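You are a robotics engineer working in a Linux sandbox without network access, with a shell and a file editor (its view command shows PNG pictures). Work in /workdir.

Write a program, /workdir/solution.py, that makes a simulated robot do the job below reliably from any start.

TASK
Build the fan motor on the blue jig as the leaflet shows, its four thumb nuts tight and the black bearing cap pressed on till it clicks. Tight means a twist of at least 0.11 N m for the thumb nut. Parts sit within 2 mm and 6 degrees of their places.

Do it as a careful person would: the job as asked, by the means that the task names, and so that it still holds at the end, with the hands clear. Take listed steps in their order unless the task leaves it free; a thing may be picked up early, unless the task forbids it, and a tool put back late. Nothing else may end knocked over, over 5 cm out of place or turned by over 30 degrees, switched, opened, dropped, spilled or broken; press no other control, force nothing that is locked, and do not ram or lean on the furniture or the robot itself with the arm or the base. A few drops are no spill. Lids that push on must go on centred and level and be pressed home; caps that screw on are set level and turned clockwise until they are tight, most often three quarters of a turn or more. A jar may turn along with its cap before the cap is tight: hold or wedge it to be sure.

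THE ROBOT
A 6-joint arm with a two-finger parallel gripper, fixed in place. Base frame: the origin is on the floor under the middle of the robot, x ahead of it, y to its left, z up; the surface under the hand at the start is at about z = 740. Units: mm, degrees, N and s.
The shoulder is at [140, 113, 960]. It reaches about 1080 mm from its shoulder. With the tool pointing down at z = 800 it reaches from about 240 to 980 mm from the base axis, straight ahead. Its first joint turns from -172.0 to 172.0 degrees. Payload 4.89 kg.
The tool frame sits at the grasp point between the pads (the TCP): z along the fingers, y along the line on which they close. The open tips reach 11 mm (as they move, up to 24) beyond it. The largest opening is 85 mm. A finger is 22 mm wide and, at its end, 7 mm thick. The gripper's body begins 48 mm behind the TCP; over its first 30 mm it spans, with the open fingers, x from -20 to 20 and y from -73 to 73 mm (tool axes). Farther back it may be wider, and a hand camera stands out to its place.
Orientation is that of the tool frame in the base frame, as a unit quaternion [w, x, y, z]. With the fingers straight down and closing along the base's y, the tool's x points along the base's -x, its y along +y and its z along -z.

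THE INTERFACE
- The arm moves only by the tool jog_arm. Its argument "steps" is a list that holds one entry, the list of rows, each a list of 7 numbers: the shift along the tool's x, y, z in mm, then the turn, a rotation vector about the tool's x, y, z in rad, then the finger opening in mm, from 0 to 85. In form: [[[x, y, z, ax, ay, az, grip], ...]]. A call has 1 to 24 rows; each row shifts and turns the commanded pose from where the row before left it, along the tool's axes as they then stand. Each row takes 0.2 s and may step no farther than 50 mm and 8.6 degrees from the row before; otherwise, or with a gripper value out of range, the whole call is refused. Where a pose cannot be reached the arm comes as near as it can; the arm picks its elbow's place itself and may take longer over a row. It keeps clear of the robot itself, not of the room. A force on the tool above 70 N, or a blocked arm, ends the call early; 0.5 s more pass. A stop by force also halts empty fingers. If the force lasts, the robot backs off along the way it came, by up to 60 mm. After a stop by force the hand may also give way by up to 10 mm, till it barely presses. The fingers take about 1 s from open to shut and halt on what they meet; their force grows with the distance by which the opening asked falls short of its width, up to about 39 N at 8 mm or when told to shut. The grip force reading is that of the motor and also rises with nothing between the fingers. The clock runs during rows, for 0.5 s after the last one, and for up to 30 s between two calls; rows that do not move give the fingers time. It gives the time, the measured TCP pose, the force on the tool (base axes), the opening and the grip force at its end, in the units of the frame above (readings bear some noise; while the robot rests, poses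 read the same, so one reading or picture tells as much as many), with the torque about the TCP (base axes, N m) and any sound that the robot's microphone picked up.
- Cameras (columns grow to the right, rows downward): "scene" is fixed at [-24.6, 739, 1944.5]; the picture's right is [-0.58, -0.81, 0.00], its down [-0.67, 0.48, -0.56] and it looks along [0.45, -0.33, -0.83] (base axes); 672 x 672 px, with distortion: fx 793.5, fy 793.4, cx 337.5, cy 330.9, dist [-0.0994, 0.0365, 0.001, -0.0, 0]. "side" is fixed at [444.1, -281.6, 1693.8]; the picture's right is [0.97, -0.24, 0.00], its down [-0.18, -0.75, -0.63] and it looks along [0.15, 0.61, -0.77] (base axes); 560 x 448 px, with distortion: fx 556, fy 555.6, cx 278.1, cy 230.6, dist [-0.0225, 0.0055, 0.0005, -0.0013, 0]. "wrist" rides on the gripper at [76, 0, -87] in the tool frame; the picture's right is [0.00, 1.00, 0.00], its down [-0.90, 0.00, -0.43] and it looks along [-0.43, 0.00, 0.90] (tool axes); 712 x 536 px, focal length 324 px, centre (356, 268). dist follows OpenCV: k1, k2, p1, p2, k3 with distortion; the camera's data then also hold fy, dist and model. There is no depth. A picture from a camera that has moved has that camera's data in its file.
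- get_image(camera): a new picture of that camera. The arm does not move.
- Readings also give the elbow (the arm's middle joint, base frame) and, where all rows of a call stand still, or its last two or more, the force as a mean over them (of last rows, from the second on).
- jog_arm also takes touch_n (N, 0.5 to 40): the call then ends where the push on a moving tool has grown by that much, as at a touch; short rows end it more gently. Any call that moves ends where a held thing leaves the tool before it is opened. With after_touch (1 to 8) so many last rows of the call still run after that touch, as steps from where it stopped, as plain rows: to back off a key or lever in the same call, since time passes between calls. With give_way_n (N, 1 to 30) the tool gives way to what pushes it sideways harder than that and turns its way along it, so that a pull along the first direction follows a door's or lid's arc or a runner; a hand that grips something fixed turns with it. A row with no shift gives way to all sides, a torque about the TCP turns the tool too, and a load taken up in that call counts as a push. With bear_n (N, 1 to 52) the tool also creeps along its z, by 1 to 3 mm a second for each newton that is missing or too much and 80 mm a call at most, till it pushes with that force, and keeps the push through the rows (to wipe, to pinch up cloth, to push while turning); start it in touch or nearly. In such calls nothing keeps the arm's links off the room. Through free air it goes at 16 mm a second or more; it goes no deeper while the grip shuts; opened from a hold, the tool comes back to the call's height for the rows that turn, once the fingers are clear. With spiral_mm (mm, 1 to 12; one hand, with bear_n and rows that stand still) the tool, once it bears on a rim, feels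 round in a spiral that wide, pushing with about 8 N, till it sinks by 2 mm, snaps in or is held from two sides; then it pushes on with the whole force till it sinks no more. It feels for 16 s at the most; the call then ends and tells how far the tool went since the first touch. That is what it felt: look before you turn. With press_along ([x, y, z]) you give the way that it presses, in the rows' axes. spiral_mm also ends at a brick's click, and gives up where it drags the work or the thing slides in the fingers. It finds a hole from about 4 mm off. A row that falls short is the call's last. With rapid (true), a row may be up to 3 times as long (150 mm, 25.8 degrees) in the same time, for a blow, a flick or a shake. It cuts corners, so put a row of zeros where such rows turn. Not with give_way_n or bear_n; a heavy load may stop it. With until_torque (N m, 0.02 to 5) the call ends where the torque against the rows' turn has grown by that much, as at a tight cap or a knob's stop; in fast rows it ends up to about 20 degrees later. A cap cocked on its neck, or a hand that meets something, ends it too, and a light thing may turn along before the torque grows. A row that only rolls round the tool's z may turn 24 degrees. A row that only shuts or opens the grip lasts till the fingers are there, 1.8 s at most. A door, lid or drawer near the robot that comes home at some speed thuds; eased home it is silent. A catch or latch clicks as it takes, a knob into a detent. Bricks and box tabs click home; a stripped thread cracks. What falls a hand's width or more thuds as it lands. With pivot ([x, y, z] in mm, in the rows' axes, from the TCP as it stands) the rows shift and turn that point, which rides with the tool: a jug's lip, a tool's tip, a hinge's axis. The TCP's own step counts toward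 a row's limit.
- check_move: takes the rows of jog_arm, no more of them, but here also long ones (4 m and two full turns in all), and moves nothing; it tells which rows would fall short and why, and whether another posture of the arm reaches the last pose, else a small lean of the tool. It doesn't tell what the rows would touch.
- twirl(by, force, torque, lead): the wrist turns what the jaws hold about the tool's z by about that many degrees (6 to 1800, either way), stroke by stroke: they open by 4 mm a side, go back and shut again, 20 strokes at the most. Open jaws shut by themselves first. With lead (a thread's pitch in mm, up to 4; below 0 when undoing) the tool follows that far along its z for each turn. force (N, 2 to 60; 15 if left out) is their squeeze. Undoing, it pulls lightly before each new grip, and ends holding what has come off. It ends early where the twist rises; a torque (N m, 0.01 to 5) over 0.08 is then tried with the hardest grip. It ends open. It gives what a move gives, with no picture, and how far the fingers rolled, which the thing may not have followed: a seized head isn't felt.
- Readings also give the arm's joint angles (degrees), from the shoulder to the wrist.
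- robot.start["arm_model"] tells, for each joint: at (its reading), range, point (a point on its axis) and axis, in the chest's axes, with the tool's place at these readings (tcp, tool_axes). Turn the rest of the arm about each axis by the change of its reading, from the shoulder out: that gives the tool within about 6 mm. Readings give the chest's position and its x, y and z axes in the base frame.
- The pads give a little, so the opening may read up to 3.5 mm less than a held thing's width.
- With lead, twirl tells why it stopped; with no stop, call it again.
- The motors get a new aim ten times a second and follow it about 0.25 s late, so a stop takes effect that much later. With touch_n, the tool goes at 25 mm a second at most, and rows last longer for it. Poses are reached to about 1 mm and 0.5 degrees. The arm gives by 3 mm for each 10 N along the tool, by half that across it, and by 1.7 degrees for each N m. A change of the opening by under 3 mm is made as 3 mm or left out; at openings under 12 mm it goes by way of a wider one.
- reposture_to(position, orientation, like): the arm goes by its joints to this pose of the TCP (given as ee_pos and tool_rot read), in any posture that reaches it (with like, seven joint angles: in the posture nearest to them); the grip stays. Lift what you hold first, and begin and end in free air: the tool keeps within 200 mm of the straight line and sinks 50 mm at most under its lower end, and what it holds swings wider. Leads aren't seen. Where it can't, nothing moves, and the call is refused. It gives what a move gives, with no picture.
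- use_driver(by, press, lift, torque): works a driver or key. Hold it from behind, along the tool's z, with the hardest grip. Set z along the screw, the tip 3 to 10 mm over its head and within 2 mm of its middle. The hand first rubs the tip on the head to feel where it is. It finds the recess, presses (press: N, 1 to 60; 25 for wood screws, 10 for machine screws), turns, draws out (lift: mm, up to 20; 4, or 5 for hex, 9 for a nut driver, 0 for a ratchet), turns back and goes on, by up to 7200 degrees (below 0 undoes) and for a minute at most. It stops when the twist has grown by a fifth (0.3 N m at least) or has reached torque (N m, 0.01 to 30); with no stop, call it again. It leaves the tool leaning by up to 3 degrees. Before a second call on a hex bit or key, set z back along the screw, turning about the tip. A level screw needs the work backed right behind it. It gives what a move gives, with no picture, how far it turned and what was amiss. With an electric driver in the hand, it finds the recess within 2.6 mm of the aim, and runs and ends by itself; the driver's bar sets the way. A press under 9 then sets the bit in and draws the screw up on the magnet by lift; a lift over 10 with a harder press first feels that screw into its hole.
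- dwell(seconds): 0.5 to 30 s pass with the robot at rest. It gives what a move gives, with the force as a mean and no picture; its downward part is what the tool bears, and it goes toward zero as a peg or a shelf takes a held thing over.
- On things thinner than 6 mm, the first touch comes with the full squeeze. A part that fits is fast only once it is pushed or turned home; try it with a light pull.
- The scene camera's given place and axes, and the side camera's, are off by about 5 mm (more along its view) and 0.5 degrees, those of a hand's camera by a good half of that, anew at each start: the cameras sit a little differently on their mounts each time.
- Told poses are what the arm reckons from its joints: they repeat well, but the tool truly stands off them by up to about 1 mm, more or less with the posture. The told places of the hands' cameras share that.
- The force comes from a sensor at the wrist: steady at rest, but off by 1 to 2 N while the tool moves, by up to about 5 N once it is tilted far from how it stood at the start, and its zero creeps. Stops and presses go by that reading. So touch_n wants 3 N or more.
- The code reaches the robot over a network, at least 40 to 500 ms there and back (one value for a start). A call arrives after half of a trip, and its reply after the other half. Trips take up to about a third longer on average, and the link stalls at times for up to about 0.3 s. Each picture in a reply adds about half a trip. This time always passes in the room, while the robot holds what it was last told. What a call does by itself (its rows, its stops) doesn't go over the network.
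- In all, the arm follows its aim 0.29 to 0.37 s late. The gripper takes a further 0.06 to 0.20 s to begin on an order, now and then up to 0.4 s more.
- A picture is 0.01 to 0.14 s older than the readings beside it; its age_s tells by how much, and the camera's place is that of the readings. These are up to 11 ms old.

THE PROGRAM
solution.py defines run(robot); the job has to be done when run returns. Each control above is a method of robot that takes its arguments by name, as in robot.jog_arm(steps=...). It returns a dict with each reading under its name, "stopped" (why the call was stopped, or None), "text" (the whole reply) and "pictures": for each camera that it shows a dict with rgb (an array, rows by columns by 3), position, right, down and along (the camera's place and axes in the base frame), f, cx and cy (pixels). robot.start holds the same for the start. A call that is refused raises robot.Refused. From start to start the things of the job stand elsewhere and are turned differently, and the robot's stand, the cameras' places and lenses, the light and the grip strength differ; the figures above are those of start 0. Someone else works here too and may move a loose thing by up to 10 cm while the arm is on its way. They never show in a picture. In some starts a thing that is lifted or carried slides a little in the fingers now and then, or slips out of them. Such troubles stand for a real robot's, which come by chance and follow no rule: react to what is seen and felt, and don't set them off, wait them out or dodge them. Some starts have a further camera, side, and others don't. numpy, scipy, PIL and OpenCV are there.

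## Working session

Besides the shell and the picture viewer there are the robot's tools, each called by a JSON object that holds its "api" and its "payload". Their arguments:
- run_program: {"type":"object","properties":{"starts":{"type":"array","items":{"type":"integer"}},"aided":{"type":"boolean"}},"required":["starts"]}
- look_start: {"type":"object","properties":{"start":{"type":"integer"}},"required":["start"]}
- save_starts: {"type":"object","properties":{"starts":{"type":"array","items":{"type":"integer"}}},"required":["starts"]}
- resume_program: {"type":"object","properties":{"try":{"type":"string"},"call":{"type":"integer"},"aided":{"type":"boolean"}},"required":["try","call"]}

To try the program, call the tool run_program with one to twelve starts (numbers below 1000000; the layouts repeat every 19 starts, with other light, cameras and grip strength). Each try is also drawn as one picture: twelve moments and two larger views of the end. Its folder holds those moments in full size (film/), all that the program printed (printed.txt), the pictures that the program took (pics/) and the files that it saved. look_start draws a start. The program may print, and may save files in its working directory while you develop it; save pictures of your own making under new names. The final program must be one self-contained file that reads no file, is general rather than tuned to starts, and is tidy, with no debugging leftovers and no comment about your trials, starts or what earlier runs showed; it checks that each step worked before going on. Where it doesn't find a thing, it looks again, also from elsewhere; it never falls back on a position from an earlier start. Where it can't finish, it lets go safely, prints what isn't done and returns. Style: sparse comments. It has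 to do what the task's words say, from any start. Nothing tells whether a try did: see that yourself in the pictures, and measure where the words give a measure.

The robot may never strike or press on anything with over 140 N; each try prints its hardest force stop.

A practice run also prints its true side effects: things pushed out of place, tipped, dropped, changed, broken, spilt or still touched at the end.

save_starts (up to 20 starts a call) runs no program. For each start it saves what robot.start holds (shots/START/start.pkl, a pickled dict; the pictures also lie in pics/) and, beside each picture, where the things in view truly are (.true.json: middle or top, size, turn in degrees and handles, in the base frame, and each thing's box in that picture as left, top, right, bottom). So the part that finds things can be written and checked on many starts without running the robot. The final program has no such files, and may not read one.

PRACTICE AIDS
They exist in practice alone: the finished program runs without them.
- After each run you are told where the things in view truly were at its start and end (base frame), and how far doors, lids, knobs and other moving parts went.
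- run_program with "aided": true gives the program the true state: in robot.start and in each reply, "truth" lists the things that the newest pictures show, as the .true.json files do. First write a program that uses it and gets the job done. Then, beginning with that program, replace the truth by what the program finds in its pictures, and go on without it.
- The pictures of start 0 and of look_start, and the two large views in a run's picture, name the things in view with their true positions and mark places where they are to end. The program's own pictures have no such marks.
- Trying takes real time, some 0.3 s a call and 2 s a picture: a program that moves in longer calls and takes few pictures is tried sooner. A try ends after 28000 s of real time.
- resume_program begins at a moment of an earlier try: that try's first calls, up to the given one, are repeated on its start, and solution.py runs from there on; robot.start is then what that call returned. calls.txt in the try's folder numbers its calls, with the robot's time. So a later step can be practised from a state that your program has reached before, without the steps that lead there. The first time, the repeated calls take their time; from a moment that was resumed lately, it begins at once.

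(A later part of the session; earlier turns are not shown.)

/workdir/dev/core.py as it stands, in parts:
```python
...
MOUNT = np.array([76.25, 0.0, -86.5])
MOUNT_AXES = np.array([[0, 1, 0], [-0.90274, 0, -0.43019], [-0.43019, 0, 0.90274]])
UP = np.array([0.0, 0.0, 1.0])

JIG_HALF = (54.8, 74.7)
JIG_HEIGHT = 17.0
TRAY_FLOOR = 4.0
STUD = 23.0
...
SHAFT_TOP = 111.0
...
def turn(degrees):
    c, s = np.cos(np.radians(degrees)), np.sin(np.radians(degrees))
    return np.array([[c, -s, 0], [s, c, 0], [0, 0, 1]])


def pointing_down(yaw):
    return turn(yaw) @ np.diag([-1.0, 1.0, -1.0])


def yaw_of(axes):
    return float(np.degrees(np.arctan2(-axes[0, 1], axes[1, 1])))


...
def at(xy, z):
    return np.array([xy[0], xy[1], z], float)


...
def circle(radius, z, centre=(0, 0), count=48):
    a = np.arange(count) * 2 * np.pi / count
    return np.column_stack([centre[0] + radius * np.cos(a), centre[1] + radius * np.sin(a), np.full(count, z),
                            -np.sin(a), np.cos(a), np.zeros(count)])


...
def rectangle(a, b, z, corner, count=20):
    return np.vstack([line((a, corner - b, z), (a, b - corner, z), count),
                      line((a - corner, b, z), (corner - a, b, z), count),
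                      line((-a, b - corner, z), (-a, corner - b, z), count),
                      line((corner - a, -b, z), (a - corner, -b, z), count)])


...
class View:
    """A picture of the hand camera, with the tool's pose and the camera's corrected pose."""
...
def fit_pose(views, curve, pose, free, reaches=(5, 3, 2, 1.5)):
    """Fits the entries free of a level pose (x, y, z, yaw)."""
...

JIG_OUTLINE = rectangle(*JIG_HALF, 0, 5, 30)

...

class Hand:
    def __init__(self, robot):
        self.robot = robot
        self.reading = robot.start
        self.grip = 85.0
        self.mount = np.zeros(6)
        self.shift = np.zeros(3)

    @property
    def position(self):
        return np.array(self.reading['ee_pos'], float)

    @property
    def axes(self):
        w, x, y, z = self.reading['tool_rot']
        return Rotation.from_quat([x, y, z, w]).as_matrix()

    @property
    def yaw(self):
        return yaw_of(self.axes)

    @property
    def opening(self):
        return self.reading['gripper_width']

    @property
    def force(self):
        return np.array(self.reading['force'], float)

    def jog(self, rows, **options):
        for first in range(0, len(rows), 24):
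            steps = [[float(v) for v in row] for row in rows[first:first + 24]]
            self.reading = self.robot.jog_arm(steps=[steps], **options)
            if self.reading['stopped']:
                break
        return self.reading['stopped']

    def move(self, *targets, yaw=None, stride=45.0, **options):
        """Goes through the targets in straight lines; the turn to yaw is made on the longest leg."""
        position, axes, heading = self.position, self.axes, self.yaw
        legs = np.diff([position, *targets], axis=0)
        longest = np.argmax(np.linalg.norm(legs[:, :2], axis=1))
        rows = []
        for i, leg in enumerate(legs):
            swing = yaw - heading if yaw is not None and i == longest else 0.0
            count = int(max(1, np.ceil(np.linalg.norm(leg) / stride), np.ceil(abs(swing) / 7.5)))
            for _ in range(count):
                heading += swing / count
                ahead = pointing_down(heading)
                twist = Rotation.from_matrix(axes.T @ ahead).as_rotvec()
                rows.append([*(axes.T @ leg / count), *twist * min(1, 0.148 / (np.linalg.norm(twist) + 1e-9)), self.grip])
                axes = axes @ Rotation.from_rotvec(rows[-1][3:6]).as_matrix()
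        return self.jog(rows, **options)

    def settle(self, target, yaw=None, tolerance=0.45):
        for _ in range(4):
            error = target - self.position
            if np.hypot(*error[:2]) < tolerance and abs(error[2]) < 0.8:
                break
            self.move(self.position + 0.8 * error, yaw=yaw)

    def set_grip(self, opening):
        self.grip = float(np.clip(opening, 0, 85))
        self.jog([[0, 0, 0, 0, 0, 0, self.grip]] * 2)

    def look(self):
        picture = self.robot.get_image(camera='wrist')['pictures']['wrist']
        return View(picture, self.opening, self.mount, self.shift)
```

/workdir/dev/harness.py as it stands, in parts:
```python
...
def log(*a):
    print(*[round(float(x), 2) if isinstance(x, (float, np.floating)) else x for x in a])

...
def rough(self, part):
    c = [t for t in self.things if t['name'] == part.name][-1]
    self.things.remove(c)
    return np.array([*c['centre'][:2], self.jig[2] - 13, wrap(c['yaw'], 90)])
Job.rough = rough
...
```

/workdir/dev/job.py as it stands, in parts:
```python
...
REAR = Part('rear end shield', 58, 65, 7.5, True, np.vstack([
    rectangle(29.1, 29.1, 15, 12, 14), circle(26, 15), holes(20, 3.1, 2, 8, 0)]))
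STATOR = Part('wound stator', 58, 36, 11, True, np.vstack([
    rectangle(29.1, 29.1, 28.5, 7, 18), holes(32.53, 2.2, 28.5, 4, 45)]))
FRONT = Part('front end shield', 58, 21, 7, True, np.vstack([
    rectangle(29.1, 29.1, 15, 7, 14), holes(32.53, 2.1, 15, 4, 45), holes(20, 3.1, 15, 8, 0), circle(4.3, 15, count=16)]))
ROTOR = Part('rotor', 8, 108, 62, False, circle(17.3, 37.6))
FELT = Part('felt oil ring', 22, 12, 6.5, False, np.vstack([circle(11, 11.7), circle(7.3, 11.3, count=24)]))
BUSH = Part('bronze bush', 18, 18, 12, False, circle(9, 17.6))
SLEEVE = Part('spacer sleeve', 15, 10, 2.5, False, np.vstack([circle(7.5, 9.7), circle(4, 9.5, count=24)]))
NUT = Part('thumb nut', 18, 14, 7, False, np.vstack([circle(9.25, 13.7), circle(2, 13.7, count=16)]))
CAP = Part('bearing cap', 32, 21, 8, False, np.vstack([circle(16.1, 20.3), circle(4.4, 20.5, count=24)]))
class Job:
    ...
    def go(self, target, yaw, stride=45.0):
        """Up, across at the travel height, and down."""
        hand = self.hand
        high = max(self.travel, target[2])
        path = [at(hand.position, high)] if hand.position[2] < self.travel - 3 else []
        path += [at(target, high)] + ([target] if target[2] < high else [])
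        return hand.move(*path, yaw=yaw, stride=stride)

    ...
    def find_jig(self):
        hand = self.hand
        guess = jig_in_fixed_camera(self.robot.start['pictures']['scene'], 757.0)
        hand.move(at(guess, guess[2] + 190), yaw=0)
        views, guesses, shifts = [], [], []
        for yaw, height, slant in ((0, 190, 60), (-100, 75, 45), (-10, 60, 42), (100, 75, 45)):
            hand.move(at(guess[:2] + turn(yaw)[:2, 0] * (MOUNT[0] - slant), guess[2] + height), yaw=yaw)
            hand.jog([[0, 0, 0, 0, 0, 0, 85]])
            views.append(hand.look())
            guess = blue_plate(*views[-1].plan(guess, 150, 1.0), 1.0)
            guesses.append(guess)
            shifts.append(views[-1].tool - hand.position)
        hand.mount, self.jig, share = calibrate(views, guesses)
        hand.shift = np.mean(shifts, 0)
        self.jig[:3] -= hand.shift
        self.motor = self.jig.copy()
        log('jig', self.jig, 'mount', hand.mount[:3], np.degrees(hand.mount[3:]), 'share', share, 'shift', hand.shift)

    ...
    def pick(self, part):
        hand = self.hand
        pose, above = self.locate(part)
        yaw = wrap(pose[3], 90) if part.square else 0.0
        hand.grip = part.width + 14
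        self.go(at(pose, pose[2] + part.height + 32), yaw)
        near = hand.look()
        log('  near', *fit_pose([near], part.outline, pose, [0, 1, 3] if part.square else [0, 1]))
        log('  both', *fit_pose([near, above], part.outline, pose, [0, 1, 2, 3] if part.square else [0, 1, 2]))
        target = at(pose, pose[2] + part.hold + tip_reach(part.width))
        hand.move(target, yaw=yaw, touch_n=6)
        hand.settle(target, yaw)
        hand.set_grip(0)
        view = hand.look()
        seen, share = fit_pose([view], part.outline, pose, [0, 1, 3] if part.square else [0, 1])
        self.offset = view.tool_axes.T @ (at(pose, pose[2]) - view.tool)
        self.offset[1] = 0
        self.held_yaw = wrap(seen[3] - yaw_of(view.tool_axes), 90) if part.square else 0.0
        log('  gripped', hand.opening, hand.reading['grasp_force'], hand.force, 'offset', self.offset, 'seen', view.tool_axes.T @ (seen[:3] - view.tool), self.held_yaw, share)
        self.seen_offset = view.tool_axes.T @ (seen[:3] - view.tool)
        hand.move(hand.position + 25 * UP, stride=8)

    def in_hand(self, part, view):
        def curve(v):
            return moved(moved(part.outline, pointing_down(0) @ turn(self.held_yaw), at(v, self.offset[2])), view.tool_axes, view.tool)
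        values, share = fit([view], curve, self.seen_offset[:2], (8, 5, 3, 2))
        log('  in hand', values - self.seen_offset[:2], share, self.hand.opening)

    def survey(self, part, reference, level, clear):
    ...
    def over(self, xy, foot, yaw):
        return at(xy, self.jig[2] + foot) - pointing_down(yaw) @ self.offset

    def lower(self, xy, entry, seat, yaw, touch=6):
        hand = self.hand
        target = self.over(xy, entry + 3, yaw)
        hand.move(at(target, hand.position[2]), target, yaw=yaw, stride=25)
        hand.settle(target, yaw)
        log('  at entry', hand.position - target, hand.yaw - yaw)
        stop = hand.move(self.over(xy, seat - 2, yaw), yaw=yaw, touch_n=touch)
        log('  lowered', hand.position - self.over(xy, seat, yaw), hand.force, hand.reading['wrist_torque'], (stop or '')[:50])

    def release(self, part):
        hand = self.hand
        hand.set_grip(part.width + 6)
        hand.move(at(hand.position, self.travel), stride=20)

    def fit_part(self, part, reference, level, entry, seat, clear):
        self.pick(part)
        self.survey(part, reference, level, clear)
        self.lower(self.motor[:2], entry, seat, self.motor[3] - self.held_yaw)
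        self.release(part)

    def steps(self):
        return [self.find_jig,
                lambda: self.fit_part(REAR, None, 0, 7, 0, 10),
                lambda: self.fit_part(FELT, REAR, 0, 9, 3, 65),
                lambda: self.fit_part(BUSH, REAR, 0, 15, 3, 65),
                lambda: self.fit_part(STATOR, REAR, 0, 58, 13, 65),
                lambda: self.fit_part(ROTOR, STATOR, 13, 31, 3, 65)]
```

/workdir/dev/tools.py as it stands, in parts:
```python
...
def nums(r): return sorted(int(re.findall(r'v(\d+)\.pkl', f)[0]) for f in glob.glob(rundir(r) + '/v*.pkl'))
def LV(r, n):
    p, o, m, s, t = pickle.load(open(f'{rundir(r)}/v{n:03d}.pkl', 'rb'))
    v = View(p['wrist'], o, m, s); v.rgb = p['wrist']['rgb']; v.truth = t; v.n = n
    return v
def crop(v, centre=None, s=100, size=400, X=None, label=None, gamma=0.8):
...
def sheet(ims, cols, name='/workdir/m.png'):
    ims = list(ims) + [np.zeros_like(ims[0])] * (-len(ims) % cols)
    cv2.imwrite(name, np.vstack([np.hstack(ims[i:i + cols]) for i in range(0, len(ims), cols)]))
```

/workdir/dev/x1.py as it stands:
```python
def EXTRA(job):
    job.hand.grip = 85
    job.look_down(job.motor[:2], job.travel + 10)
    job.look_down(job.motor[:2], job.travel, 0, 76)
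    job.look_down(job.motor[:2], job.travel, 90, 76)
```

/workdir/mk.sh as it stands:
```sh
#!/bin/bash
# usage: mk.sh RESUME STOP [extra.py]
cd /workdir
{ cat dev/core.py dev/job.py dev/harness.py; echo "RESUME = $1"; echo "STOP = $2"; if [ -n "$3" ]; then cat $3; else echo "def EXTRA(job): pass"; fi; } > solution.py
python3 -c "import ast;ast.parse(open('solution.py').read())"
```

```bash
cd /workdir; python3 - <<'E'
s=open('dev/core.py').read()
i=s.index('class Hand:')
s=s[:i]+'''class Hand:
    """Moves the arm. The joints go in steps of about 1 mm at the tool, so the commanded pose is kept track of."""

    def __init__(self, robot):
        self.robot = robot
        self.reading = robot.start
        self.grip = 85.0
        self.mount = np.zeros(6)
        self.shift = np.zeros(3)
        self.resync()

    @property
    def position(self):
        return np.array(self.reading['ee_pos'], float)

    @property
    def axes(self):
        w, x, y, z = self.reading['tool_rot']
        return Rotation.from_quat([x, y, z, w]).as_matrix()

    @property
    def yaw(self):
        return yaw_of(self.aim_axes)

    @property
    def opening(self):
        return self.reading['gripper_width']

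    @property
    def force(self):
        return np.array(self.reading['force'], float)

    def resync(self):
        self.aim, self.aim_axes = self.position, self.axes

    def jog(self, rows, **options):
        """Runs rows of (shift, turn) in the tool's axes. Gives the reason of a stop, or None."""
        for first in range(0, len(rows), 24):
            batch = np.array(rows[first:first + 24], float)
            self.reading = self.robot.jog_arm(steps=[[[*row, self.grip] for row in batch.tolist()]], **options)
            for row in batch:
                self.aim = self.aim + self.aim_axes @ row[:3]
                self.aim_axes = self.aim_axes @ Rotation.from_rotvec(row[3:]).as_matrix()
            if self.reading['stopped']:
                self.aim[2] = self.position[2]
            error = self.position - self.aim
            twist = Rotation.from_matrix(self.aim_axes.T @ self.axes).as_rotvec()
            if np.linalg.norm(error) > 6 or np.linalg.norm(twist) > 0.03:
                self.resync()
            elif not options and np.linalg.norm(self.force[:2]) < 2.5 and self.force[2] < 2:
                trust = min(0.4, np.abs(batch[:, :3]).sum() / 400)
                self.aim += trust * error
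                self.aim_axes = self.aim_axes @ Rotation.from_rotvec(0.5 * trust * twist).as_matrix()
            if self.reading['stopped']:
                break
        return self.reading['stopped']

    def move(self, *targets, yaw=None, stride=45.0, **options):
        """Goes through the targets in straight lines, upright; the turn to yaw is made on the widest leg."""
        axes, heading = self.aim_axes, self.yaw
        legs = np.diff([self.aim, *targets], axis=0)
        widest = np.argmax(np.linalg.norm(legs[:, :2], axis=1))
        rows = []
        for i, leg in enumerate(legs):
            swing = yaw - heading if yaw is not None and i == widest else 0.0
            count = int(max(1, np.ceil(np.linalg.norm(leg) / stride), np.ceil(abs(swing) / 7.5)))
            for _ in range(count):
                heading += swing / count
                twist = Rotation.from_matrix(axes.T @ pointing_down(heading)).as_rotvec()
                twist *= min(1, 0.148 / (np.linalg.norm(twist) + 1e-9))
                rows.append([*(axes.T @ leg / count), *twist])
                axes = axes @ Rotation.from_rotvec(twist).as_matrix()
        return self.jog(rows, **options)

    def shift_by(self, step, stride=45.0, **options):
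        count = int(max(1, np.ceil(np.linalg.norm(step) / stride)))
        return self.jog([[*(self.aim_axes.T @ step / count), 0, 0, 0]] * count, **options)

    def trim(self, target):
        """Takes out what the first joint's steps leave sideways, by a slight swing at the wrist."""
        arm = turn(self.reading['joint angles'][0])
        miss = (target - self.position) @ arm[:, 1]
        if 0.3 < abs(miss) < 1.5:
            self.jog([[*(self.aim_axes.T @ arm[:, 1] * miss), *(self.aim_axes.T @ arm[:, 0] * miss / WRIST_LEVER)]])

    def set_grip(self, opening):
        self.grip = float(np.clip(opening, 0, 85))
        self.jog([[0] * 6] * 2)

    def look(self):
        picture = self.robot.get_image(camera='wrist')['pictures']['wrist']
        return View(picture, self.opening, self.mount, self.shift)
'''
s=s.replace("UP = np.array([0.0, 0.0, 1.0])\n","UP = np.array([0.0, 0.0, 1.0])\nWRIST_LEVER = 242.0\n")
s=s.replace("JIG_OUTLINE = rectangle(*JIG_HALF, 0, 5, 30)","JIG_OUTLINE = rectangle(*JIG_HALF, -0.8, 5, 30)").replace("JIG_HEIGHT = 17.0","JIG_HEIGHT = 17.7")
open('dev/core.py','w').write(s)
s=open('dev/job.py').read()
s=s.replace("hand.jog([[0, 0, 0, 0, 0, 0, 85]])","hand.jog([[0] * 6])")
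s=s.replace("""        hand.move(target, yaw=yaw, touch_n=6)
        hand.settle(target, yaw)
        hand.set_grip(0)
""","""        hand.move(target, yaw=yaw, touch_n=6)
        hand.set_grip(20 if part is FELT else 0)
""")
s=s.replace("hand.move(hand.position + 25 * UP, stride=8)","hand.shift_by(25 * UP, stride=8)\n        self.in_hand(part, hand.look())")
s=s.replace("hand.settle(target, yaw)\n        log('  at entry'","log('  before trim', hand.position - target)\n        hand.trim(target)\n        log('  at entry'")
s=s.replace("stop = hand.move(self.over(xy, seat - 2, yaw), yaw=yaw, touch_n=touch)","stop = hand.shift_by((seat - 2 - entry - 3) * UP, touch_n=touch)")
s=s.replace("touch=6","touch=12").replace("at(hand.position,","at(hand.aim,").replace("at(target, hand.position[2])","at(target, hand.aim[2])")
s=s.replace("""        self.survey(part, reference, level, clear)
        self.lower(self.motor[:2], entry, seat, self.motor[3] - self.held_yaw)
        self.release(part)
""","""        view = self.survey(part, reference, level, clear)
        xy = self.motor[:2]
        if part is SLEEVE or part is FRONT or seat > 50:
            xy, share = fit_pose([view], circle(3.75, 0), [*xy, self.jig[2] + SHAFT_TOP - 1.3, 0], [0, 1], (8, 5, 3, 2))
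            xy = xy[:2]
            log('  shaft', xy - self.motor[:2], share)
            self.lower(xy, SHAFT_TOP, SHAFT_TOP - 22, self.motor[3] - self.held_yaw)
            self.lower(self.motor[:2], entry, seat, self.motor[3] - self.held_yaw)
        else:
            self.lower(xy, entry, seat, self.motor[3] - self.held_yaw)
        self.hand.look()
        if part is CAP:
            log(self.hand.jog([[0, 0, 2, 0, 0, 0]] * 6, touch_n=30), self.hand.reading['text'])
        self.release(part)

    def nut(self, sx, sy):
        hand = self.hand
        self.pick(NUT)
        self.survey(NUT, FRONT, 42, 111)
        xy = self.motor[:2] + turn(self.motor[3])[:2, :2] @ [sx * STUD, sy * STUD]
        yaw = self.motor[3] + (90 if sx * sy > 0 else 0)
        self.lower(xy, 65, 57, yaw, 6)
        hand.look()
        for by in (90, 180, 360, 720, 720, 720, 720):
            hand.reading = self.robot.twirl(by=by, force=15, torque=0.16, lead=0.7)
            log(by, hand.reading['text'].replace('\\n', ' | '))
            hand.resync()
            v = hand.look()
            log('  nut z', fit_pose([v], NUT.outline, [*xy, self.jig[2] + 60, 0], [2], (12, 8, 5, 3, 2))[0][2] - self.jig[2])
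            if hand.reading['stopped']:
                break
        hand.grip = 26
        hand.move(at(hand.aim, self.travel + 20), stride=20)
""")
s=s.replace("""                lambda: self.fit_part(ROTOR, STATOR, 13, 31, 3, 65)]""","""                lambda: self.fit_part(ROTOR, STATOR, 13, 31, 3, 65),
                lambda: self.fit_part(SLEEVE, STATOR, 13, 60, 41, 111),
                lambda: self.fit_part(FRONT, STATOR, 13, 65, 42, 111),
                lambda: self.nut(1, -1), lambda: self.nut(-1, 1), lambda: self.nut(1, 1), lambda: self.nut(-1, -1),
                lambda: self.fit_part(FELT, FRONT, 42, 63, 57, 111),
                lambda: self.fit_part(BUSH, FRONT, 42, 69, 57, 111),
                lambda: self.fit_part(CAP, FRONT, 42, 75, 57, 111)]""")
open('dev/job.py','w').write(s)
s=open('dev/harness.py').read()
s=s.replace("self.jig[2] - 13","self.jig[2] - 13.7")
open('dev/harness.py','w').write(s)
E
./mk.sh None 9 dev/x1.py
```

```text
(no output)
```

{"api": "run_program", "payload": {"starts": [0], "aided": true}}

```text
start 0: the program ran to its end; ended at 282 s after 160 calls; force stops 0; side effects: none; picture: runs/007_start0/film.png
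truly, at the start (base frame, mm): motor jig middle [670.0, 365.0, 752.0], turned -90.0 degrees; rear end shield middle [568.0, 571.0, 776.0], turned -95.0 degrees; wound stator middle [676.0, 561.0, 762.0], turned -95.0 degrees; rotor middle [706.0, 120.0, 798.0], turned -90.0 degrees; spacer sleeve middle [706.0, 182.0, 749.0], turned -90.0 degrees; front end shield middle [685.0, 656.0, 754.0], turned -95.0 degrees; felt oil ring middle [558.0, 693.0, 750.0], turned -95.0 degrees; bronze bush middle [640.0, 182.0, 753.0], turned -90.0 degrees; felt oil ring middle [597.0, 641.0, 750.0], turned -95.0 degrees; bronze bush middle [640.0, 120.0, 753.0], turned -90.0 degrees; bearing cap middle [706.0, 58.0, 754.0], turned -90.0 degrees; thumb nut middle [574.0, 182.0, 751.0], turned -90.0 degrees; thumb nut middle [574.0, 120.0, 751.0], turned -90.0 degrees; thumb nut middle [574.0, 58.0, 751.0], turned -90.0 degrees; thumb nut middle [640.0, 58.0, 751.0], turned -90.0 degrees; rotor tray middle [640.0, 120.0, 751.0], turned -90.0 degrees
truly, at the end (base frame, mm): motor jig middle [670.0, 365.0, 752.0], turned -90.0 degrees; rear end shield middle [670.0, 365.0, 790.0], turned -90.0 degrees; wound stator middle [669.0, 366.0, 790.0], turned -90.0 degrees; rotor middle [645.0, 369.0, 812.0], turned -98.0 degrees; spacer sleeve middle [576.0, 498.0, 748.0], turned 77.0 degrees; front end shield middle [662.0, 353.0, 825.0], turned -67.0 degrees; felt oil ring middle [558.0, 693.0, 750.0], turned -95.0 degrees; bronze bush middle [640.0, 182.0, 753.0], turned -90.0 degrees; felt oil ring middle [669.0, 365.0, 767.0], turned -90.0 degrees; bronze bush middle [670.0, 364.0, 770.0], turned -89.0 degrees; bearing cap middle [706.0, 58.0, 754.0], turned -90.0 degrees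; thumb nut middle [574.0, 182.0, 751.0], turned -90.0 degrees; thumb nut middle [574.0, 120.0, 751.0], turned -90.0 degrees; thumb nut middle [574.0, 58.0, 751.0], turned -90.0 degrees; thumb nut middle [740.0, 324.0, 748.0], turned 168.0 degrees; motor leaflet middle [948.0, 393.0, 873.0], turned -78.0 degrees

  lowered [ 0.66 -0.56 -2.13] [0.6 0.2 0.3] [-0.04, 0.09, 0.01] 
  before trim [0.23 0.47 5.97]
  at entry [0.43 0.47 5.97] -0.08
  lowered [ 0.93  0.37 27.47] [0.7 0.5 2.2] [-0.1, 0.12, 0.01] stopped in row 1: the force on the tool changed by
--- step 7 call 116 t 190.9
front end shield above [683.98 655.49 744.91  -4.32] 1.0
  near [685.22 657.25 744.91  -4.25] 0.99
  both [683.93 655.25 746.08  -4.33] 0.61
  gripped 57.9 37.7 [0.7 0.3 0.2] offset [ 0.27  0.   25.94] seen [-0.83  1.   25.94] 1.27 0.86
  in hand [ 0.01 -0.02] 0.76 57.9
  in hand [3.35 0.32] 0.25 57.9
  motor [-0.46 -0.39 13.    0.24] 0.84
  shaft [-0.63 -0.85] 0.44
  before trim [0.2  0.19 0.15]
  at entry [0.2  0.19 0.15] 0.0
  lowered [ 0.6   0.29 -2.25] [0.7 0.5 0.2] [-0.08, 0.11, 0.02] 
  before trim [ 0.77 -0.26  5.85]
  at entry [1.17 0.14 5.85] 0.03
  lowered [ 1.57  0.74 28.85] [ 0.5 -0.3  2.6] [0.05, 0.08, 0.01] stopped in row 1: the force on the tool changed by
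--- step 8 call 135 t 221.5
thumb nut above [639.7   57.11 744.91   0.  ] 1.0
  near [639.86  59.24 744.91   0.  ] 0.84
  both [638.89  59.15 746.37   0.  ] 0.53
  gripped 18.9 38.7 [ 0.9 -0.2  0.2] offset [-0.46  0.   31.4 ] seen [ 0.23  1.28 31.4 ] 0.0 0.83
  in hand [ 0.04 -0.02] 0.78 18.9
  in hand [ 0.2  -0.32] 0.7 18.9
  motor [-0.53 -1.19 42.    0.75] 0.21
  before trim [ 2.62 -1.51  8.88]
  at entry [ 2.62 -1.51  8.88] -0.26
  lowered [ 3.62 -1.71 19.98] [ 1.2 -1.   3.6] [-0.05, 0.1, 0.01] stopped in row 1: the force on the tool changed by
90 t: 251.3 | ee_pos: [696.5, 340.0, 864.9] | tool_rot: [-0.001, 0.698, 0.716, 0.002] | force: [0.5, -0.3, 0.4] | mean force: [0.8, -0.45, 0.9] | wrist_torque: [0.0, 0.07, 0.02] | gripper_width: 28.8 | grasp_force: 0.0 | joint angles: [17.4, 38.3, 0.0, 80.1, 118.6, 89.9, 106.0] | elbow: [309.2, 85.1, 1293.0] | chest position: [0.0, 0.0, 960.2] | chest axes: [[1.0, 0.0, 0.0], [0.0, 1.0, 0.0], [0.0, 0.0, 1.0]] | fingers rolled: 90.0 | strokes: 2
  nut z 59.05
180 t: 271.0 | ee_pos: [696.7, 338.2, 864.9] | tool_rot: [0.002, -0.355, 0.935, 0.005] | force: [0.4, 0.0, 0.6] | mean force: [0.37, -0.34, 0.52] | wrist_torque: [-0.02, 0.07, 0.01] | gripper_width: 0.0 | grasp_force: 31.1 | joint angles: [17.1, 38.2, 0.0, 80.4, 118.8, 89.4, -24.5] | elbow: [309.1, 84.0, 1294.0] | chest position: [0.0, 0.0, 960.2] | chest axes: [[1.0, 0.0, 0.0], [0.0, 1.0, 0.0], [0.0, 0.0, 1.0]] | fingers rolled: 50.0 | strokes: 1 | stopped: the grip shut on nothing
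  nut z 66.25
--- step 9 call 154 t 273.2
```

```bash
cd /workdir; head -75 runs/007_start0/printed.txt | cut -c1-150; python3 -c "
exec(open('dev/tools.py').read())
N=nums(7);print(N)
N=[n for n in N if 78<n<150]
sheet([crop(LV(7,n),(356,250),s=200,size=330) for n in N],6)
"
```

```text
--- step 0 call 0 t 0.0
jig [669.83 364.65 758.61   1.12] mount [-3.26  0.76  5.44] [ 0.46  0.02 -0.87] share 0.94 shift [-0.6   0.12  0.04]
--- step 1 call 13 t 23.2
rear end shield above [568.53 569.85 744.91  -4.29] 0.97
  near [568.99 571.43 744.91  -4.31] 0.9
  both [568.45 569.93 746.22  -4.28] 0.64
  gripped 57.9 37.7 [0.4 0.1 3.3] offset [-0.21  0.   27.33] seen [-0.69  0.99 27.34] 1.16 0.48
  in hand [-0.16 -0.26] 0.57 57.9
  in hand [0.03 0.19] 0.39 57.9
  before trim [ 0.38  0.25 -0.45]
  at entry [ 0.38  0.25 -0.45] 0.01
  lowered [0.38 0.55 0.25] [-0.7 -0.9  6.6] [0.12, 0.11, 0.02] 
--- step 2 call 29 t 53.7
felt oil ring above [596.92 639.44 744.91  -5.  ] 0.97
  near [596.81 641.2  744.91  -5.  ] 0.97
  both [596.39 641.15 745.66  -5.  ] 0.6
  gripped 20.4 1.0 [0.2 0.  0.6] offset [ 0.01  0.   30.66] seen [-0.48  1.18 30.66] 0.0 0.62
  in hand [0.03 0.1 ] 0.52 20.4
  in hand [ 0.19 -0.33] 0.56 20.4
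  motor [ 0.18 -0.38  0.   -0.24] 0.95
  before trim [ 0.18  0.73 -0.27]
  at entry [ 0.88  0.03 -0.17] 0.03
  lowered [ 0.58 -0.27 -1.47] [ 1.3 -0.5  2.8] [-0.04, 0.05, 0.03] 
--- step 3 call 46 t 80.1
bronze bush above [639.69 118.94 744.91   0.  ] 1.0
  near [639.57 120.66 744.91   0.  ] 0.96
  both [639.4  120.63 745.22   0.  ] 0.57
  gripped 18.0 38.8 [-0.1 -0.4  0.9] offset [ 0.53  0.   36.68] seen [ 0.47  0.95 36.69] 0.0 0.79
  in hand [-0.02 -0.01] 0.74 18.0
  in hand [-0.11 -0.08] 0.57 18.0
  motor [ 0.07 -1.28  0.   -0.04] 0.94
  before trim [-0.13 -0.28 -0.4 ]
  at entry [-0.13 -0.28 -0.4 ] -0.01
  lowered [ 0.07 -0.18  0.2 ] [-0.9 -0.7  4.2] [0.06, 0.05, 0.02] 
--- step 4 call 62 t 106.2
wound stator above [676.12 559.82 744.91  -4.33] 1.0
  near [675.74 561.55 744.91  -4.23] 0.93
  both [676.05 559.85 744.22  -4.3 ] 0.67
  gripped 57.9 38.0 [ 0.9 -1.2  0.4] offset [-0.04  0.   30.49] seen [ 0.54  1.12 30.49] 0.68 0.66
  in hand [-0.03 -0.04] 0.6 57.9
  in hand [-0.01  0.06] 0.55 57.9
  motor [ 0.3  -1.23  0.   -0.07] 0.96
  before trim [ 0.01  0.48 -0.41]
  at entry [-0.19  0.48 -0.31] 0.03
  lowered [ 0.01  0.08 34.59] [ 1.3 -0.4 -1.8] [0.15, 0.14, 0.0] stopped in row 2: the force on the tool changed by
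--- step 5 call 79 t 135.0
rotor above [705.73 119.15 744.91   0.  ] 0.73
  near [705.76 120.62 744.91   0.  ] 0.94
  both [705.91 120.56 744.51   0.  ] 0.6
  gripped 7.5 39.2 [0.4 0.  0.3] offset [-0.01  0.   85.74] seen [-0.16  0.95 85.74] 0.0 0.9
  in hand [0.08 0.06] 0.88 7.5
  in hand [0.07 0.08] 0.79 7.5
  motor [ 0.26 -2.22 13.   -1.7 ] 0.19
  before trim [ 1.32 -0.33  1.75]
  at entry [1.12 0.07 1.65] -0.0
  lowered [ 0.12  1.07 27.35] [ 1.3  0.  -1.4] [-0.03, 0.23, 0.01] stopped in row 1: the force on the tool changed by
--- step 6 call 96 t 161.4
spacer sleeve above [705.88 180.9  744.91   0.  ] 1.0
  near [705.83 182.64 744.91   0.  ] 0.92
  both [705.52 182.62 745.41   0.  ] 0.54
  gripped 15.3 39.8 [ 0.8 -0.6  0.4] offset [ 0.43  0.   26.52] seen [-0.73  1.   26.52] 0.0 0.67
  in hand [ 0.21 -0.06] 0.61 15.3
  in hand [ 0.3 -0. ] 0.62 15.3
  motor [-0.79 -0.33 13.    0.34] 0.72
  shaft [1.67 0.02] 0.38
  before trim [ 0.06  0.74 -0.03]
  at entry [ 1.16 -0.16 -0.33] -0.01
  lowered [ 0.66 -0.56 -2.13] [0.6 0.2 0.3] [-0.04, 0.09, 0.01] 
  before trim [0.23 0.47 5.97]
  at entry [0.43 0.47 5.97] -0.08
  lowered [ 0.93  0.37 27.47] [0.7 0.5 2.2] [-0.1, 0.12, 0.01] stopped in row 1: the force on the tool changed by
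--- step 7 call 116 t 190.9
front end shield above [683.98 655.49 744.91  -4.32] 1.0
  near [685.22 657.25 744.91  -4.25] 0.99
  both [683.93 655.25 746.08  -4.33] 0.61
[4, 7, 10, 13, 15, 17, 20, 22, 24, 27, 31, 33, 36, 38, 40, 44, 48, 50, 53, 55, 57, 60, 64, 66, 69, 71, 73, 77, 81, 83, 86, 88, 90, 94, 98, 100, 103, 105, 107, 114, 118, 120, 123, 125, 127, 133, 137, 139, 142, 144, 146, 149, 151, 153, 156, 158, 160]
```

View /workdir/m.png

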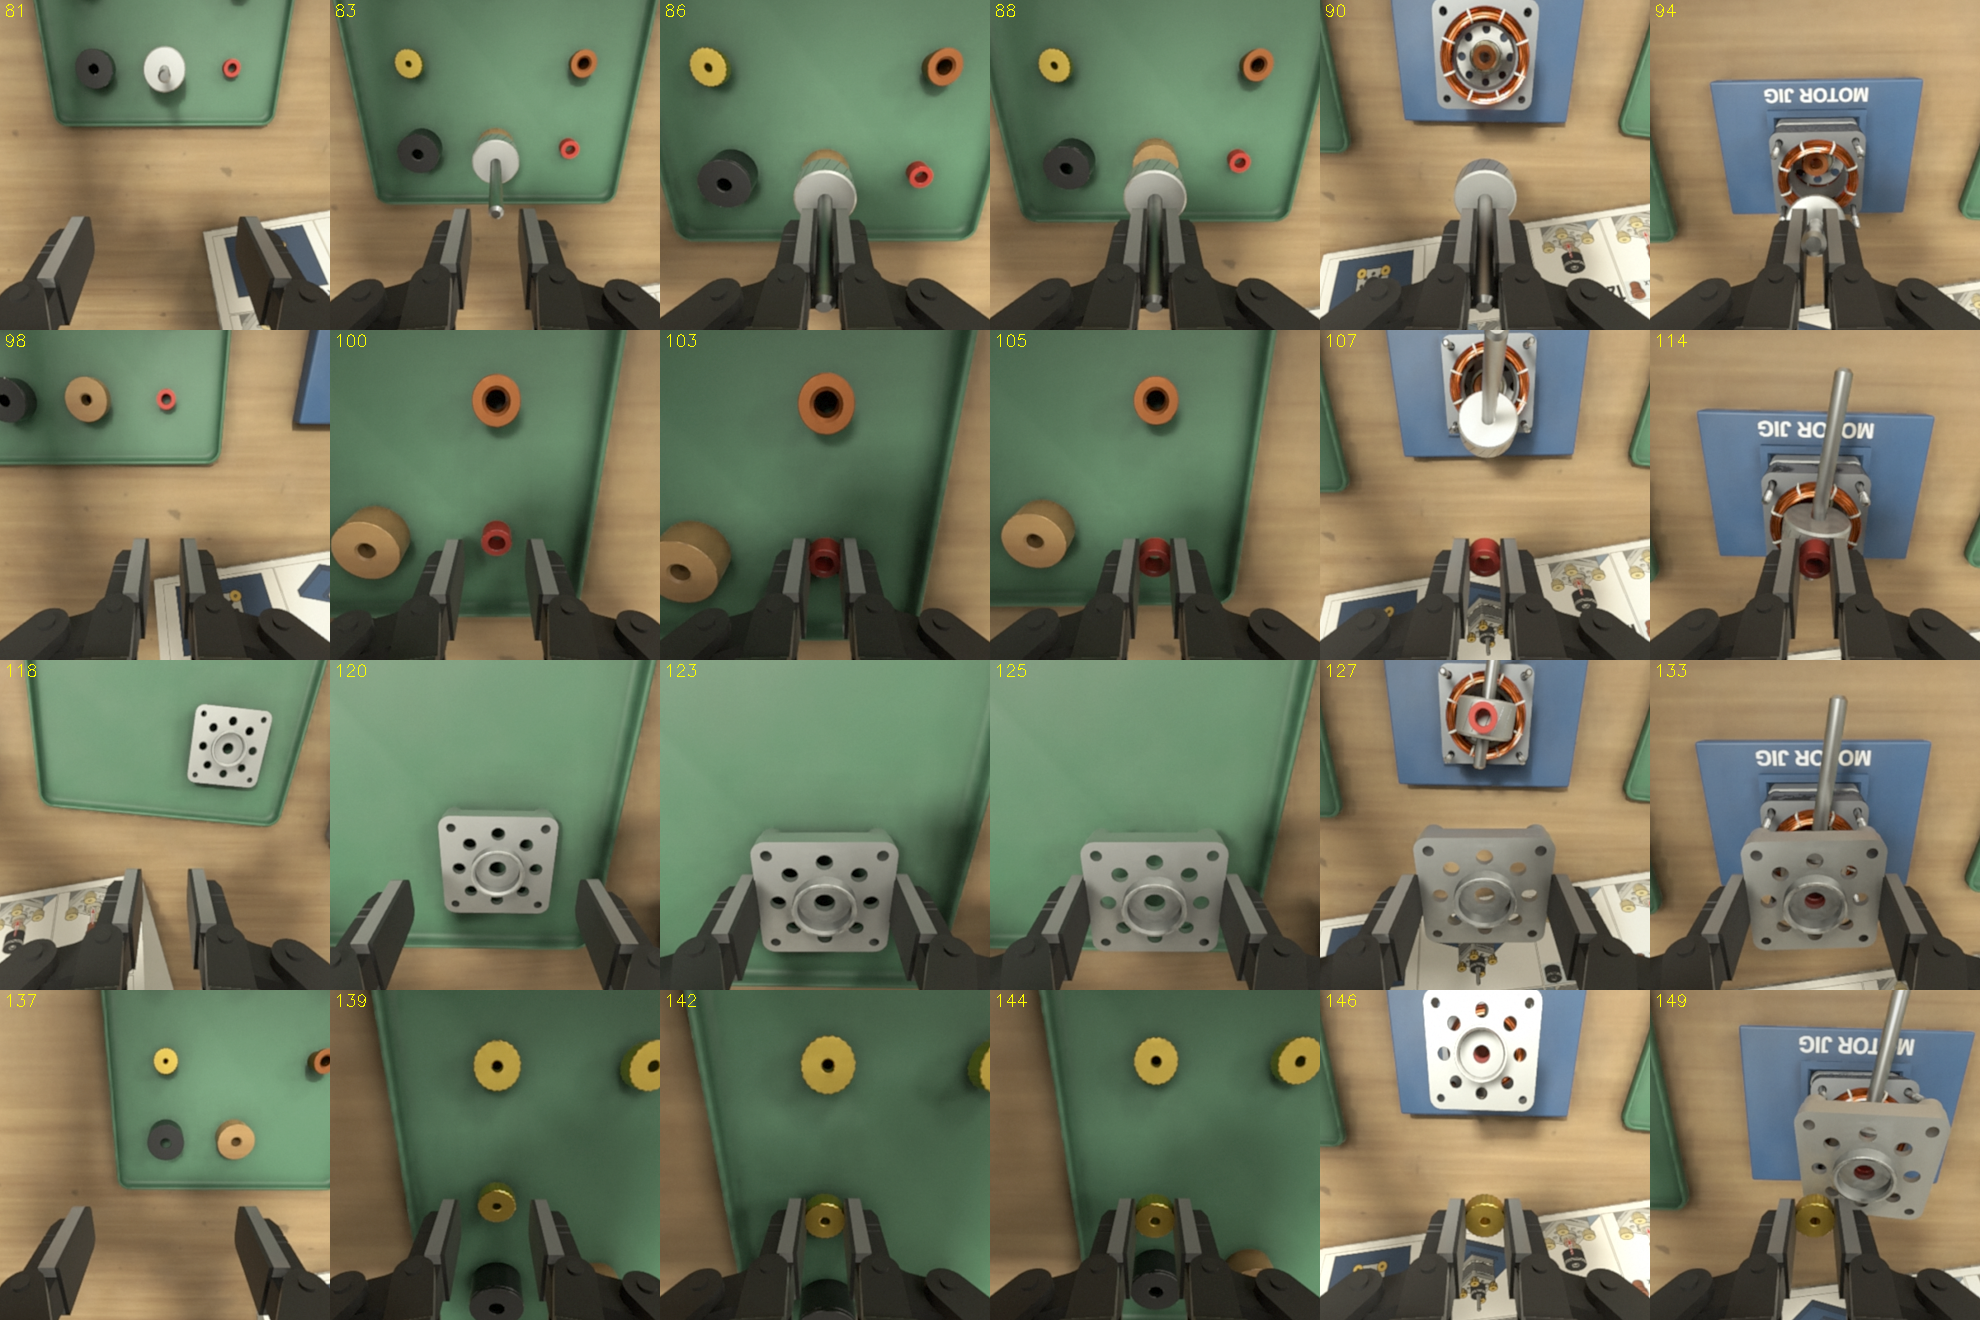

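```bash
cd /workdir; python3 - <<'E'
s=open('dev/job.py').read()
s=s.replace("""        for yaw, height, slant in ((0, 190, 60), (-100, 75, 45), (-10, 60, 42), (100, 75, 45)):
            hand.move(at(guess[:2] + turn(yaw)[:2, 0] * (MOUNT[0] - slant), guess[2] + height), yaw=yaw)
""","""        for yaw, height, eye in ((0, 190, (-45, 0)), (-100, 80, (20, 45)), (0, 70, (-40, 55)), (0, 70, (-40, -55)),
                                 (100, 80, (20, -45))):
            place = guess[:2] + turn(guess[3])[:2, :2] @ eye + turn(yaw)[:2, 0] * MOUNT[0]
            hand.move(at(place, guess[2] + height), yaw=yaw)
""")
s=s.replace("hand.move(at(guess, guess[2] + 190), yaw=0)\n","")
s=s.replace("                views, guesses, shifts","        views, guesses, shifts")
open('dev/job.py','w').write(s)
E
cat > dev/x2.py <<'E'
def EXTRA(job):
    h = job.hand
    job.pick(STATOR)
    job.survey(STATOR, REAR, 0, 65)
    yaw = job.motor[3] - job.held_yaw
    for dx, dy, dw in ((0, 0, 0), (0.5, 0, 0), (-0.5, 0, 0), (0, 0.5, 0), (0, -0.5, 0), (0, 0, 0.7), (0, 0, -0.7), (0, 0, 0)):
        target = job.over(job.motor[:2] + [dx, dy], 60, yaw)
        h.move(at(target, h.aim[2]), target, yaw=yaw + dw); h.trim(target)
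        e = h.position - job.over(job.motor[:2], 60, yaw)
        out = []
        for k in range(3):
            s = h.shift_by((job.over(job.motor[:2], 35, yaw)[2] - h.aim[2]) * UP, touch_n=(5, 12, 20)[k])
            out += [h.position - job.over(job.motor[:2], 0, yaw), h.force]
            if not s: break
        log(dx, dy, dw, e, '|', *out)
        h.shift_by((target[2] - h.aim[2]) * UP, stride=10)
        log('   up', h.force)
E
./mk.sh None 4 dev/x2.py
```

```text
(no output)
```

{"api": "run_program", "payload": {"starts": [0], "aided": true}}

```text
start 0: the program ran to its end; ended at 181 s after 110 calls; force stops 0; side effects: mo stator is still touched; picture: runs/008_start0/film.png
truly, at the start (base frame, mm): motor jig middle [670.0, 365.0, 752.0], turned -90.0 degrees; rear end shield middle [568.0, 571.0, 776.0], turned -95.0 degrees; wound stator middle [676.0, 561.0, 762.0], turned -95.0 degrees; rotor middle [706.0, 120.0, 798.0], turned -90.0 degrees; spacer sleeve middle [706.0, 182.0, 749.0], turned -90.0 degrees; front end shield middle [685.0, 656.0, 754.0], turned -95.0 degrees; felt oil ring middle [558.0, 693.0, 750.0], turned -95.0 degrees; bronze bush middle [640.0, 182.0, 753.0], turned -90.0 degrees; felt oil ring middle [597.0, 641.0, 750.0], turned -95.0 degrees; bronze bush middle [640.0, 120.0, 753.0], turned -90.0 degrees; bearing cap middle [706.0, 58.0, 754.0], turned -90.0 degrees; thumb nut middle [574.0, 182.0, 751.0], turned -90.0 degrees; thumb nut middle [574.0, 120.0, 751.0], turned -90.0 degrees; thumb nut middle [574.0, 58.0, 751.0], turned -90.0 degrees; thumb nut middle [640.0, 58.0, 751.0], turned -90.0 degrees; rotor tray middle [640.0, 120.0, 751.0], turned -90.0 degrees
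truly, at the end (base frame, mm): motor jig middle [670.0, 365.0, 752.0], turned -90.0 degrees; rear end shield middle [670.0, 365.0, 790.0], turned -90.0 degrees; wound stator middle [670.0, 364.0, 835.0], turned -90.0 degrees; rotor middle [706.0, 120.0, 798.0], turned -90.0 degrees; spacer sleeve middle [706.0, 182.0, 749.0], turned -90.0 degrees; front end shield middle [685.0, 656.0, 754.0], turned -95.0 degrees; felt oil ring middle [558.0, 693.0, 750.0], turned -96.0 degrees; bronze bush middle [640.0, 182.0, 753.0], turned -90.0 degrees; felt oil ring middle [670.0, 365.0, 767.0], turned -91.0 degrees; bronze bush middle [670.0, 364.0, 770.0], turned -92.0 degrees; bearing cap middle [706.0, 58.0, 754.0], turned -90.0 degrees; thumb nut middle [574.0, 182.0, 751.0], turned -90.0 degrees; thumb nut middle [574.0, 120.0, 751.0], turned -90.0 degrees; thumb nut middle [574.0, 58.0, 751.0], turned -90.0 degrees; thumb nut middle [640.0, 58.0, 751.0], turned -90.0 degrees; rotor tray middle [640.0, 120.0, 751.0], turned -90.0 degrees
.18 -0.5 ]
  at entry [-0.41 -0.18 -0.5 ] -0.02
  lowered [-0.11  0.02  6.2 ] [0.1 0.6 0.8] [-0.11, -0.01, 0.0] stopped in row 1: the force on the tool changed by
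--- step 2 call 31 t 56.0
felt oil ring above [597.5  640.45 729.34  -5.  ] 1.0
  near [596.89 640.24 729.34  -5.  ] 0.99
  both [597.39 640.27 728.67  -5.  ] 0.95
  gripped 20.7 0.7 [ 0.3 -0.3  0. ] offset [ 0.24  0.   38.76] seen [ 0.85  0.05 38.75] 0.0 0.59
  in hand [-0.04  0.33] 0.54 20.7
  in hand [0.07 0.26] 0.49 20.7
  motor [-0.26  0.09  0.    0.19] 0.94
  before trim [-0.98  0.43  0.21]
  at entry [-0.48 -0.77 -0.09] -0.11
  lowered [-0.48 -0.97  6.21] [0.7 0.3 1.3] [-0.02, 0.02, 0.0] stopped in row 1: the force on the tool changed by
--- step 3 call 48 t 83.1
bronze bush above [639.72 120.1  729.34   0.  ] 1.0
  near [639.79 120.08 729.34   0.  ] 1.0
  both [639.71 120.08 729.47   0.  ] 1.0
  gripped 17.7 38.9 [-0.9  0.1  6.8] offset [ 0.18  0.   38.79] seen [ 0.19 -0.01 38.79] 0.0 0.8
  in hand [-0.03  0.02] 0.77 17.7
  in hand [ 0.05 -0.13] 0.62 17.7
  motor [-0.32 -0.57  0.    0.06] 0.99
  before trim [-0.06 -0.41  0.27]
  at entry [-0.16 -0.51  0.27] 0.03
  lowered [-0.56 -0.41 11.07] [-1.2 -0.1  3. ] [-0.04, 0.01, 0.0] stopped in row 1: the force on the tool changed by
--- step 4 call 65 t 109.1
wound stator above [676.06 560.67 729.34  -5.39] 1.0
  near [675.71 560.39 729.34  -5.41] 0.95
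  both [676.02 560.45 728.78  -5.38] 0.97
  gripped 57.9 36.9 [-0.5 -1.   7.7] offset [ 0.2   0.   33.95] seen [ 0.89 -0.47 33.95] -0.05 0.44
  in hand [-0.03  0.72] 0.44 57.9
  in hand [-0.09  0.02] 0.37 57.9
  motor [-0.03 -0.08  0.    0.04] 0.93
0 0 0 [ 0.13  0.2  -0.69] | [ 0.03 -0.1  35.01] [ 0.3 -0.4 -3.6]
   up [ 0.2 -0.2 -4.5]
0.5 0 0 [ 0.63 -0.5  -0.89] | [ 0.83 -0.3  34.41] [ 0.3  0.  -3.4]
   up [ 0.6  0.2 -4.6]
-0.5 0 0 [-0.57 -0.4  -0.09] | [-0.67 -0.3  47.11] [ 1.4  0.2 -4.2] [-0.27 -0.1  36.01] [ 0.3  0.2 -4.2]
   up [ 0.   0.1 -4.2]
0 0.5 0 [ 0.13  0.6  -0.09] | [ 0.33  1.   35.21] [ 0.4 -0.5 -3.4]
   up [ 0.8 -0.3 -4. ]
0 -0.5 0 [-0.37 -0.1  -0.29] | [-0.27  0.1  35.31] [ 0.   0.2 -3.4]
   up [ 0.5  0.  -3.9]
0 0 0.7 [ 0.33  0.8  -0.39] | [ 0.13  0.8  35.21] [ 0.4 -0.6 -3.5]
   up [ 0.4  0.  -4.3]
0 0 -0.7 [0.03 0.8  0.51] | [ 0.13  0.8  47.31] [ 0.5 -0.5 -2. ] [-0.17  0.7  35.01] [ 0.6 -0.5 -3.3]
   up [ 0.5 -0.1 -4.2]
0 0 0 [ 0.63  0.1  -0.29] | [ 0.33 -0.6  47.71] [ 0.6  0.3 -3.1] [ 0.33 -0.6  47.71] [ 0.9  0.3 -2.6] [ 0.43 -0.6  47.61] [ 1.5  0.  -2.2]
   up [ 0.2 -0.5 -4.3]
```

```bash
cd /workdir; head -36 runs/008_start0/printed.txt | cut -c1-150
```

```text
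--- step 0 call 0 t 0.0
jig [669.8  364.68 743.04   0.  ] mount [-3.43  0.57 21.22] [0.14 0.04 0.19] share 0.93 shift [-0.53  0.09 -0.05]
--- step 1 call 15 t 25.8
rear end shield above [568.78 570.86 729.34  -5.39] 0.99
  near [568.97 570.74 729.34  -5.39] 0.89
  both [568.66 570.85 730.43  -5.39] 0.96
  gripped 57.9 37.8 [-1.1 -0.8  8.7] offset [-0.29  0.   34.06] seen [-0.53  0.05 34.06] 0.15 0.52
  in hand [0.08 0.12] 0.54 57.9
  in hand [0.3  0.23] 0.41 57.9
  before trim [-0.41 -0.18 -0.5 ]
  at entry [-0.41 -0.18 -0.5 ] -0.02
  lowered [-0.11  0.02  6.2 ] [0.1 0.6 0.8] [-0.11, -0.01, 0.0] stopped in row 1: the force on the tool changed by
--- step 2 call 31 t 56.0
felt oil ring above [597.5  640.45 729.34  -5.  ] 1.0
  near [596.89 640.24 729.34  -5.  ] 0.99
  both [597.39 640.27 728.67  -5.  ] 0.95
  gripped 20.7 0.7 [ 0.3 -0.3  0. ] offset [ 0.24  0.   38.76] seen [ 0.85  0.05 38.75] 0.0 0.59
  in hand [-0.04  0.33] 0.54 20.7
  in hand [0.07 0.26] 0.49 20.7
  motor [-0.26  0.09  0.    0.19] 0.94
  before trim [-0.98  0.43  0.21]
  at entry [-0.48 -0.77 -0.09] -0.11
  lowered [-0.48 -0.97  6.21] [0.7 0.3 1.3] [-0.02, 0.02, 0.0] stopped in row 1: the force on the tool changed by
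--- step 3 call 48 t 83.1
bronze bush above [639.72 120.1  729.34   0.  ] 1.0
  near [639.79 120.08 729.34   0.  ] 1.0
  both [639.71 120.08 729.47   0.  ] 1.0
  gripped 17.7 38.9 [-0.9  0.1  6.8] offset [ 0.18  0.   38.79] seen [ 0.19 -0.01 38.79] 0.0 0.8
  in hand [-0.03  0.02] 0.77 17.7
  in hand [ 0.05 -0.13] 0.62 17.7
  motor [-0.32 -0.57  0.    0.06] 0.99
  before trim [-0.06 -0.41  0.27]
  at entry [-0.16 -0.51  0.27] 0.03
  lowered [-0.56 -0.41 11.07] [-1.2 -0.1  3. ] [-0.04, 0.01, 0.0] stopped in row 1: the force on the tool changed by
--- step 4 call 65 t 109.1
wound stator above [676.06 560.67 729.34  -5.39] 1.0
```

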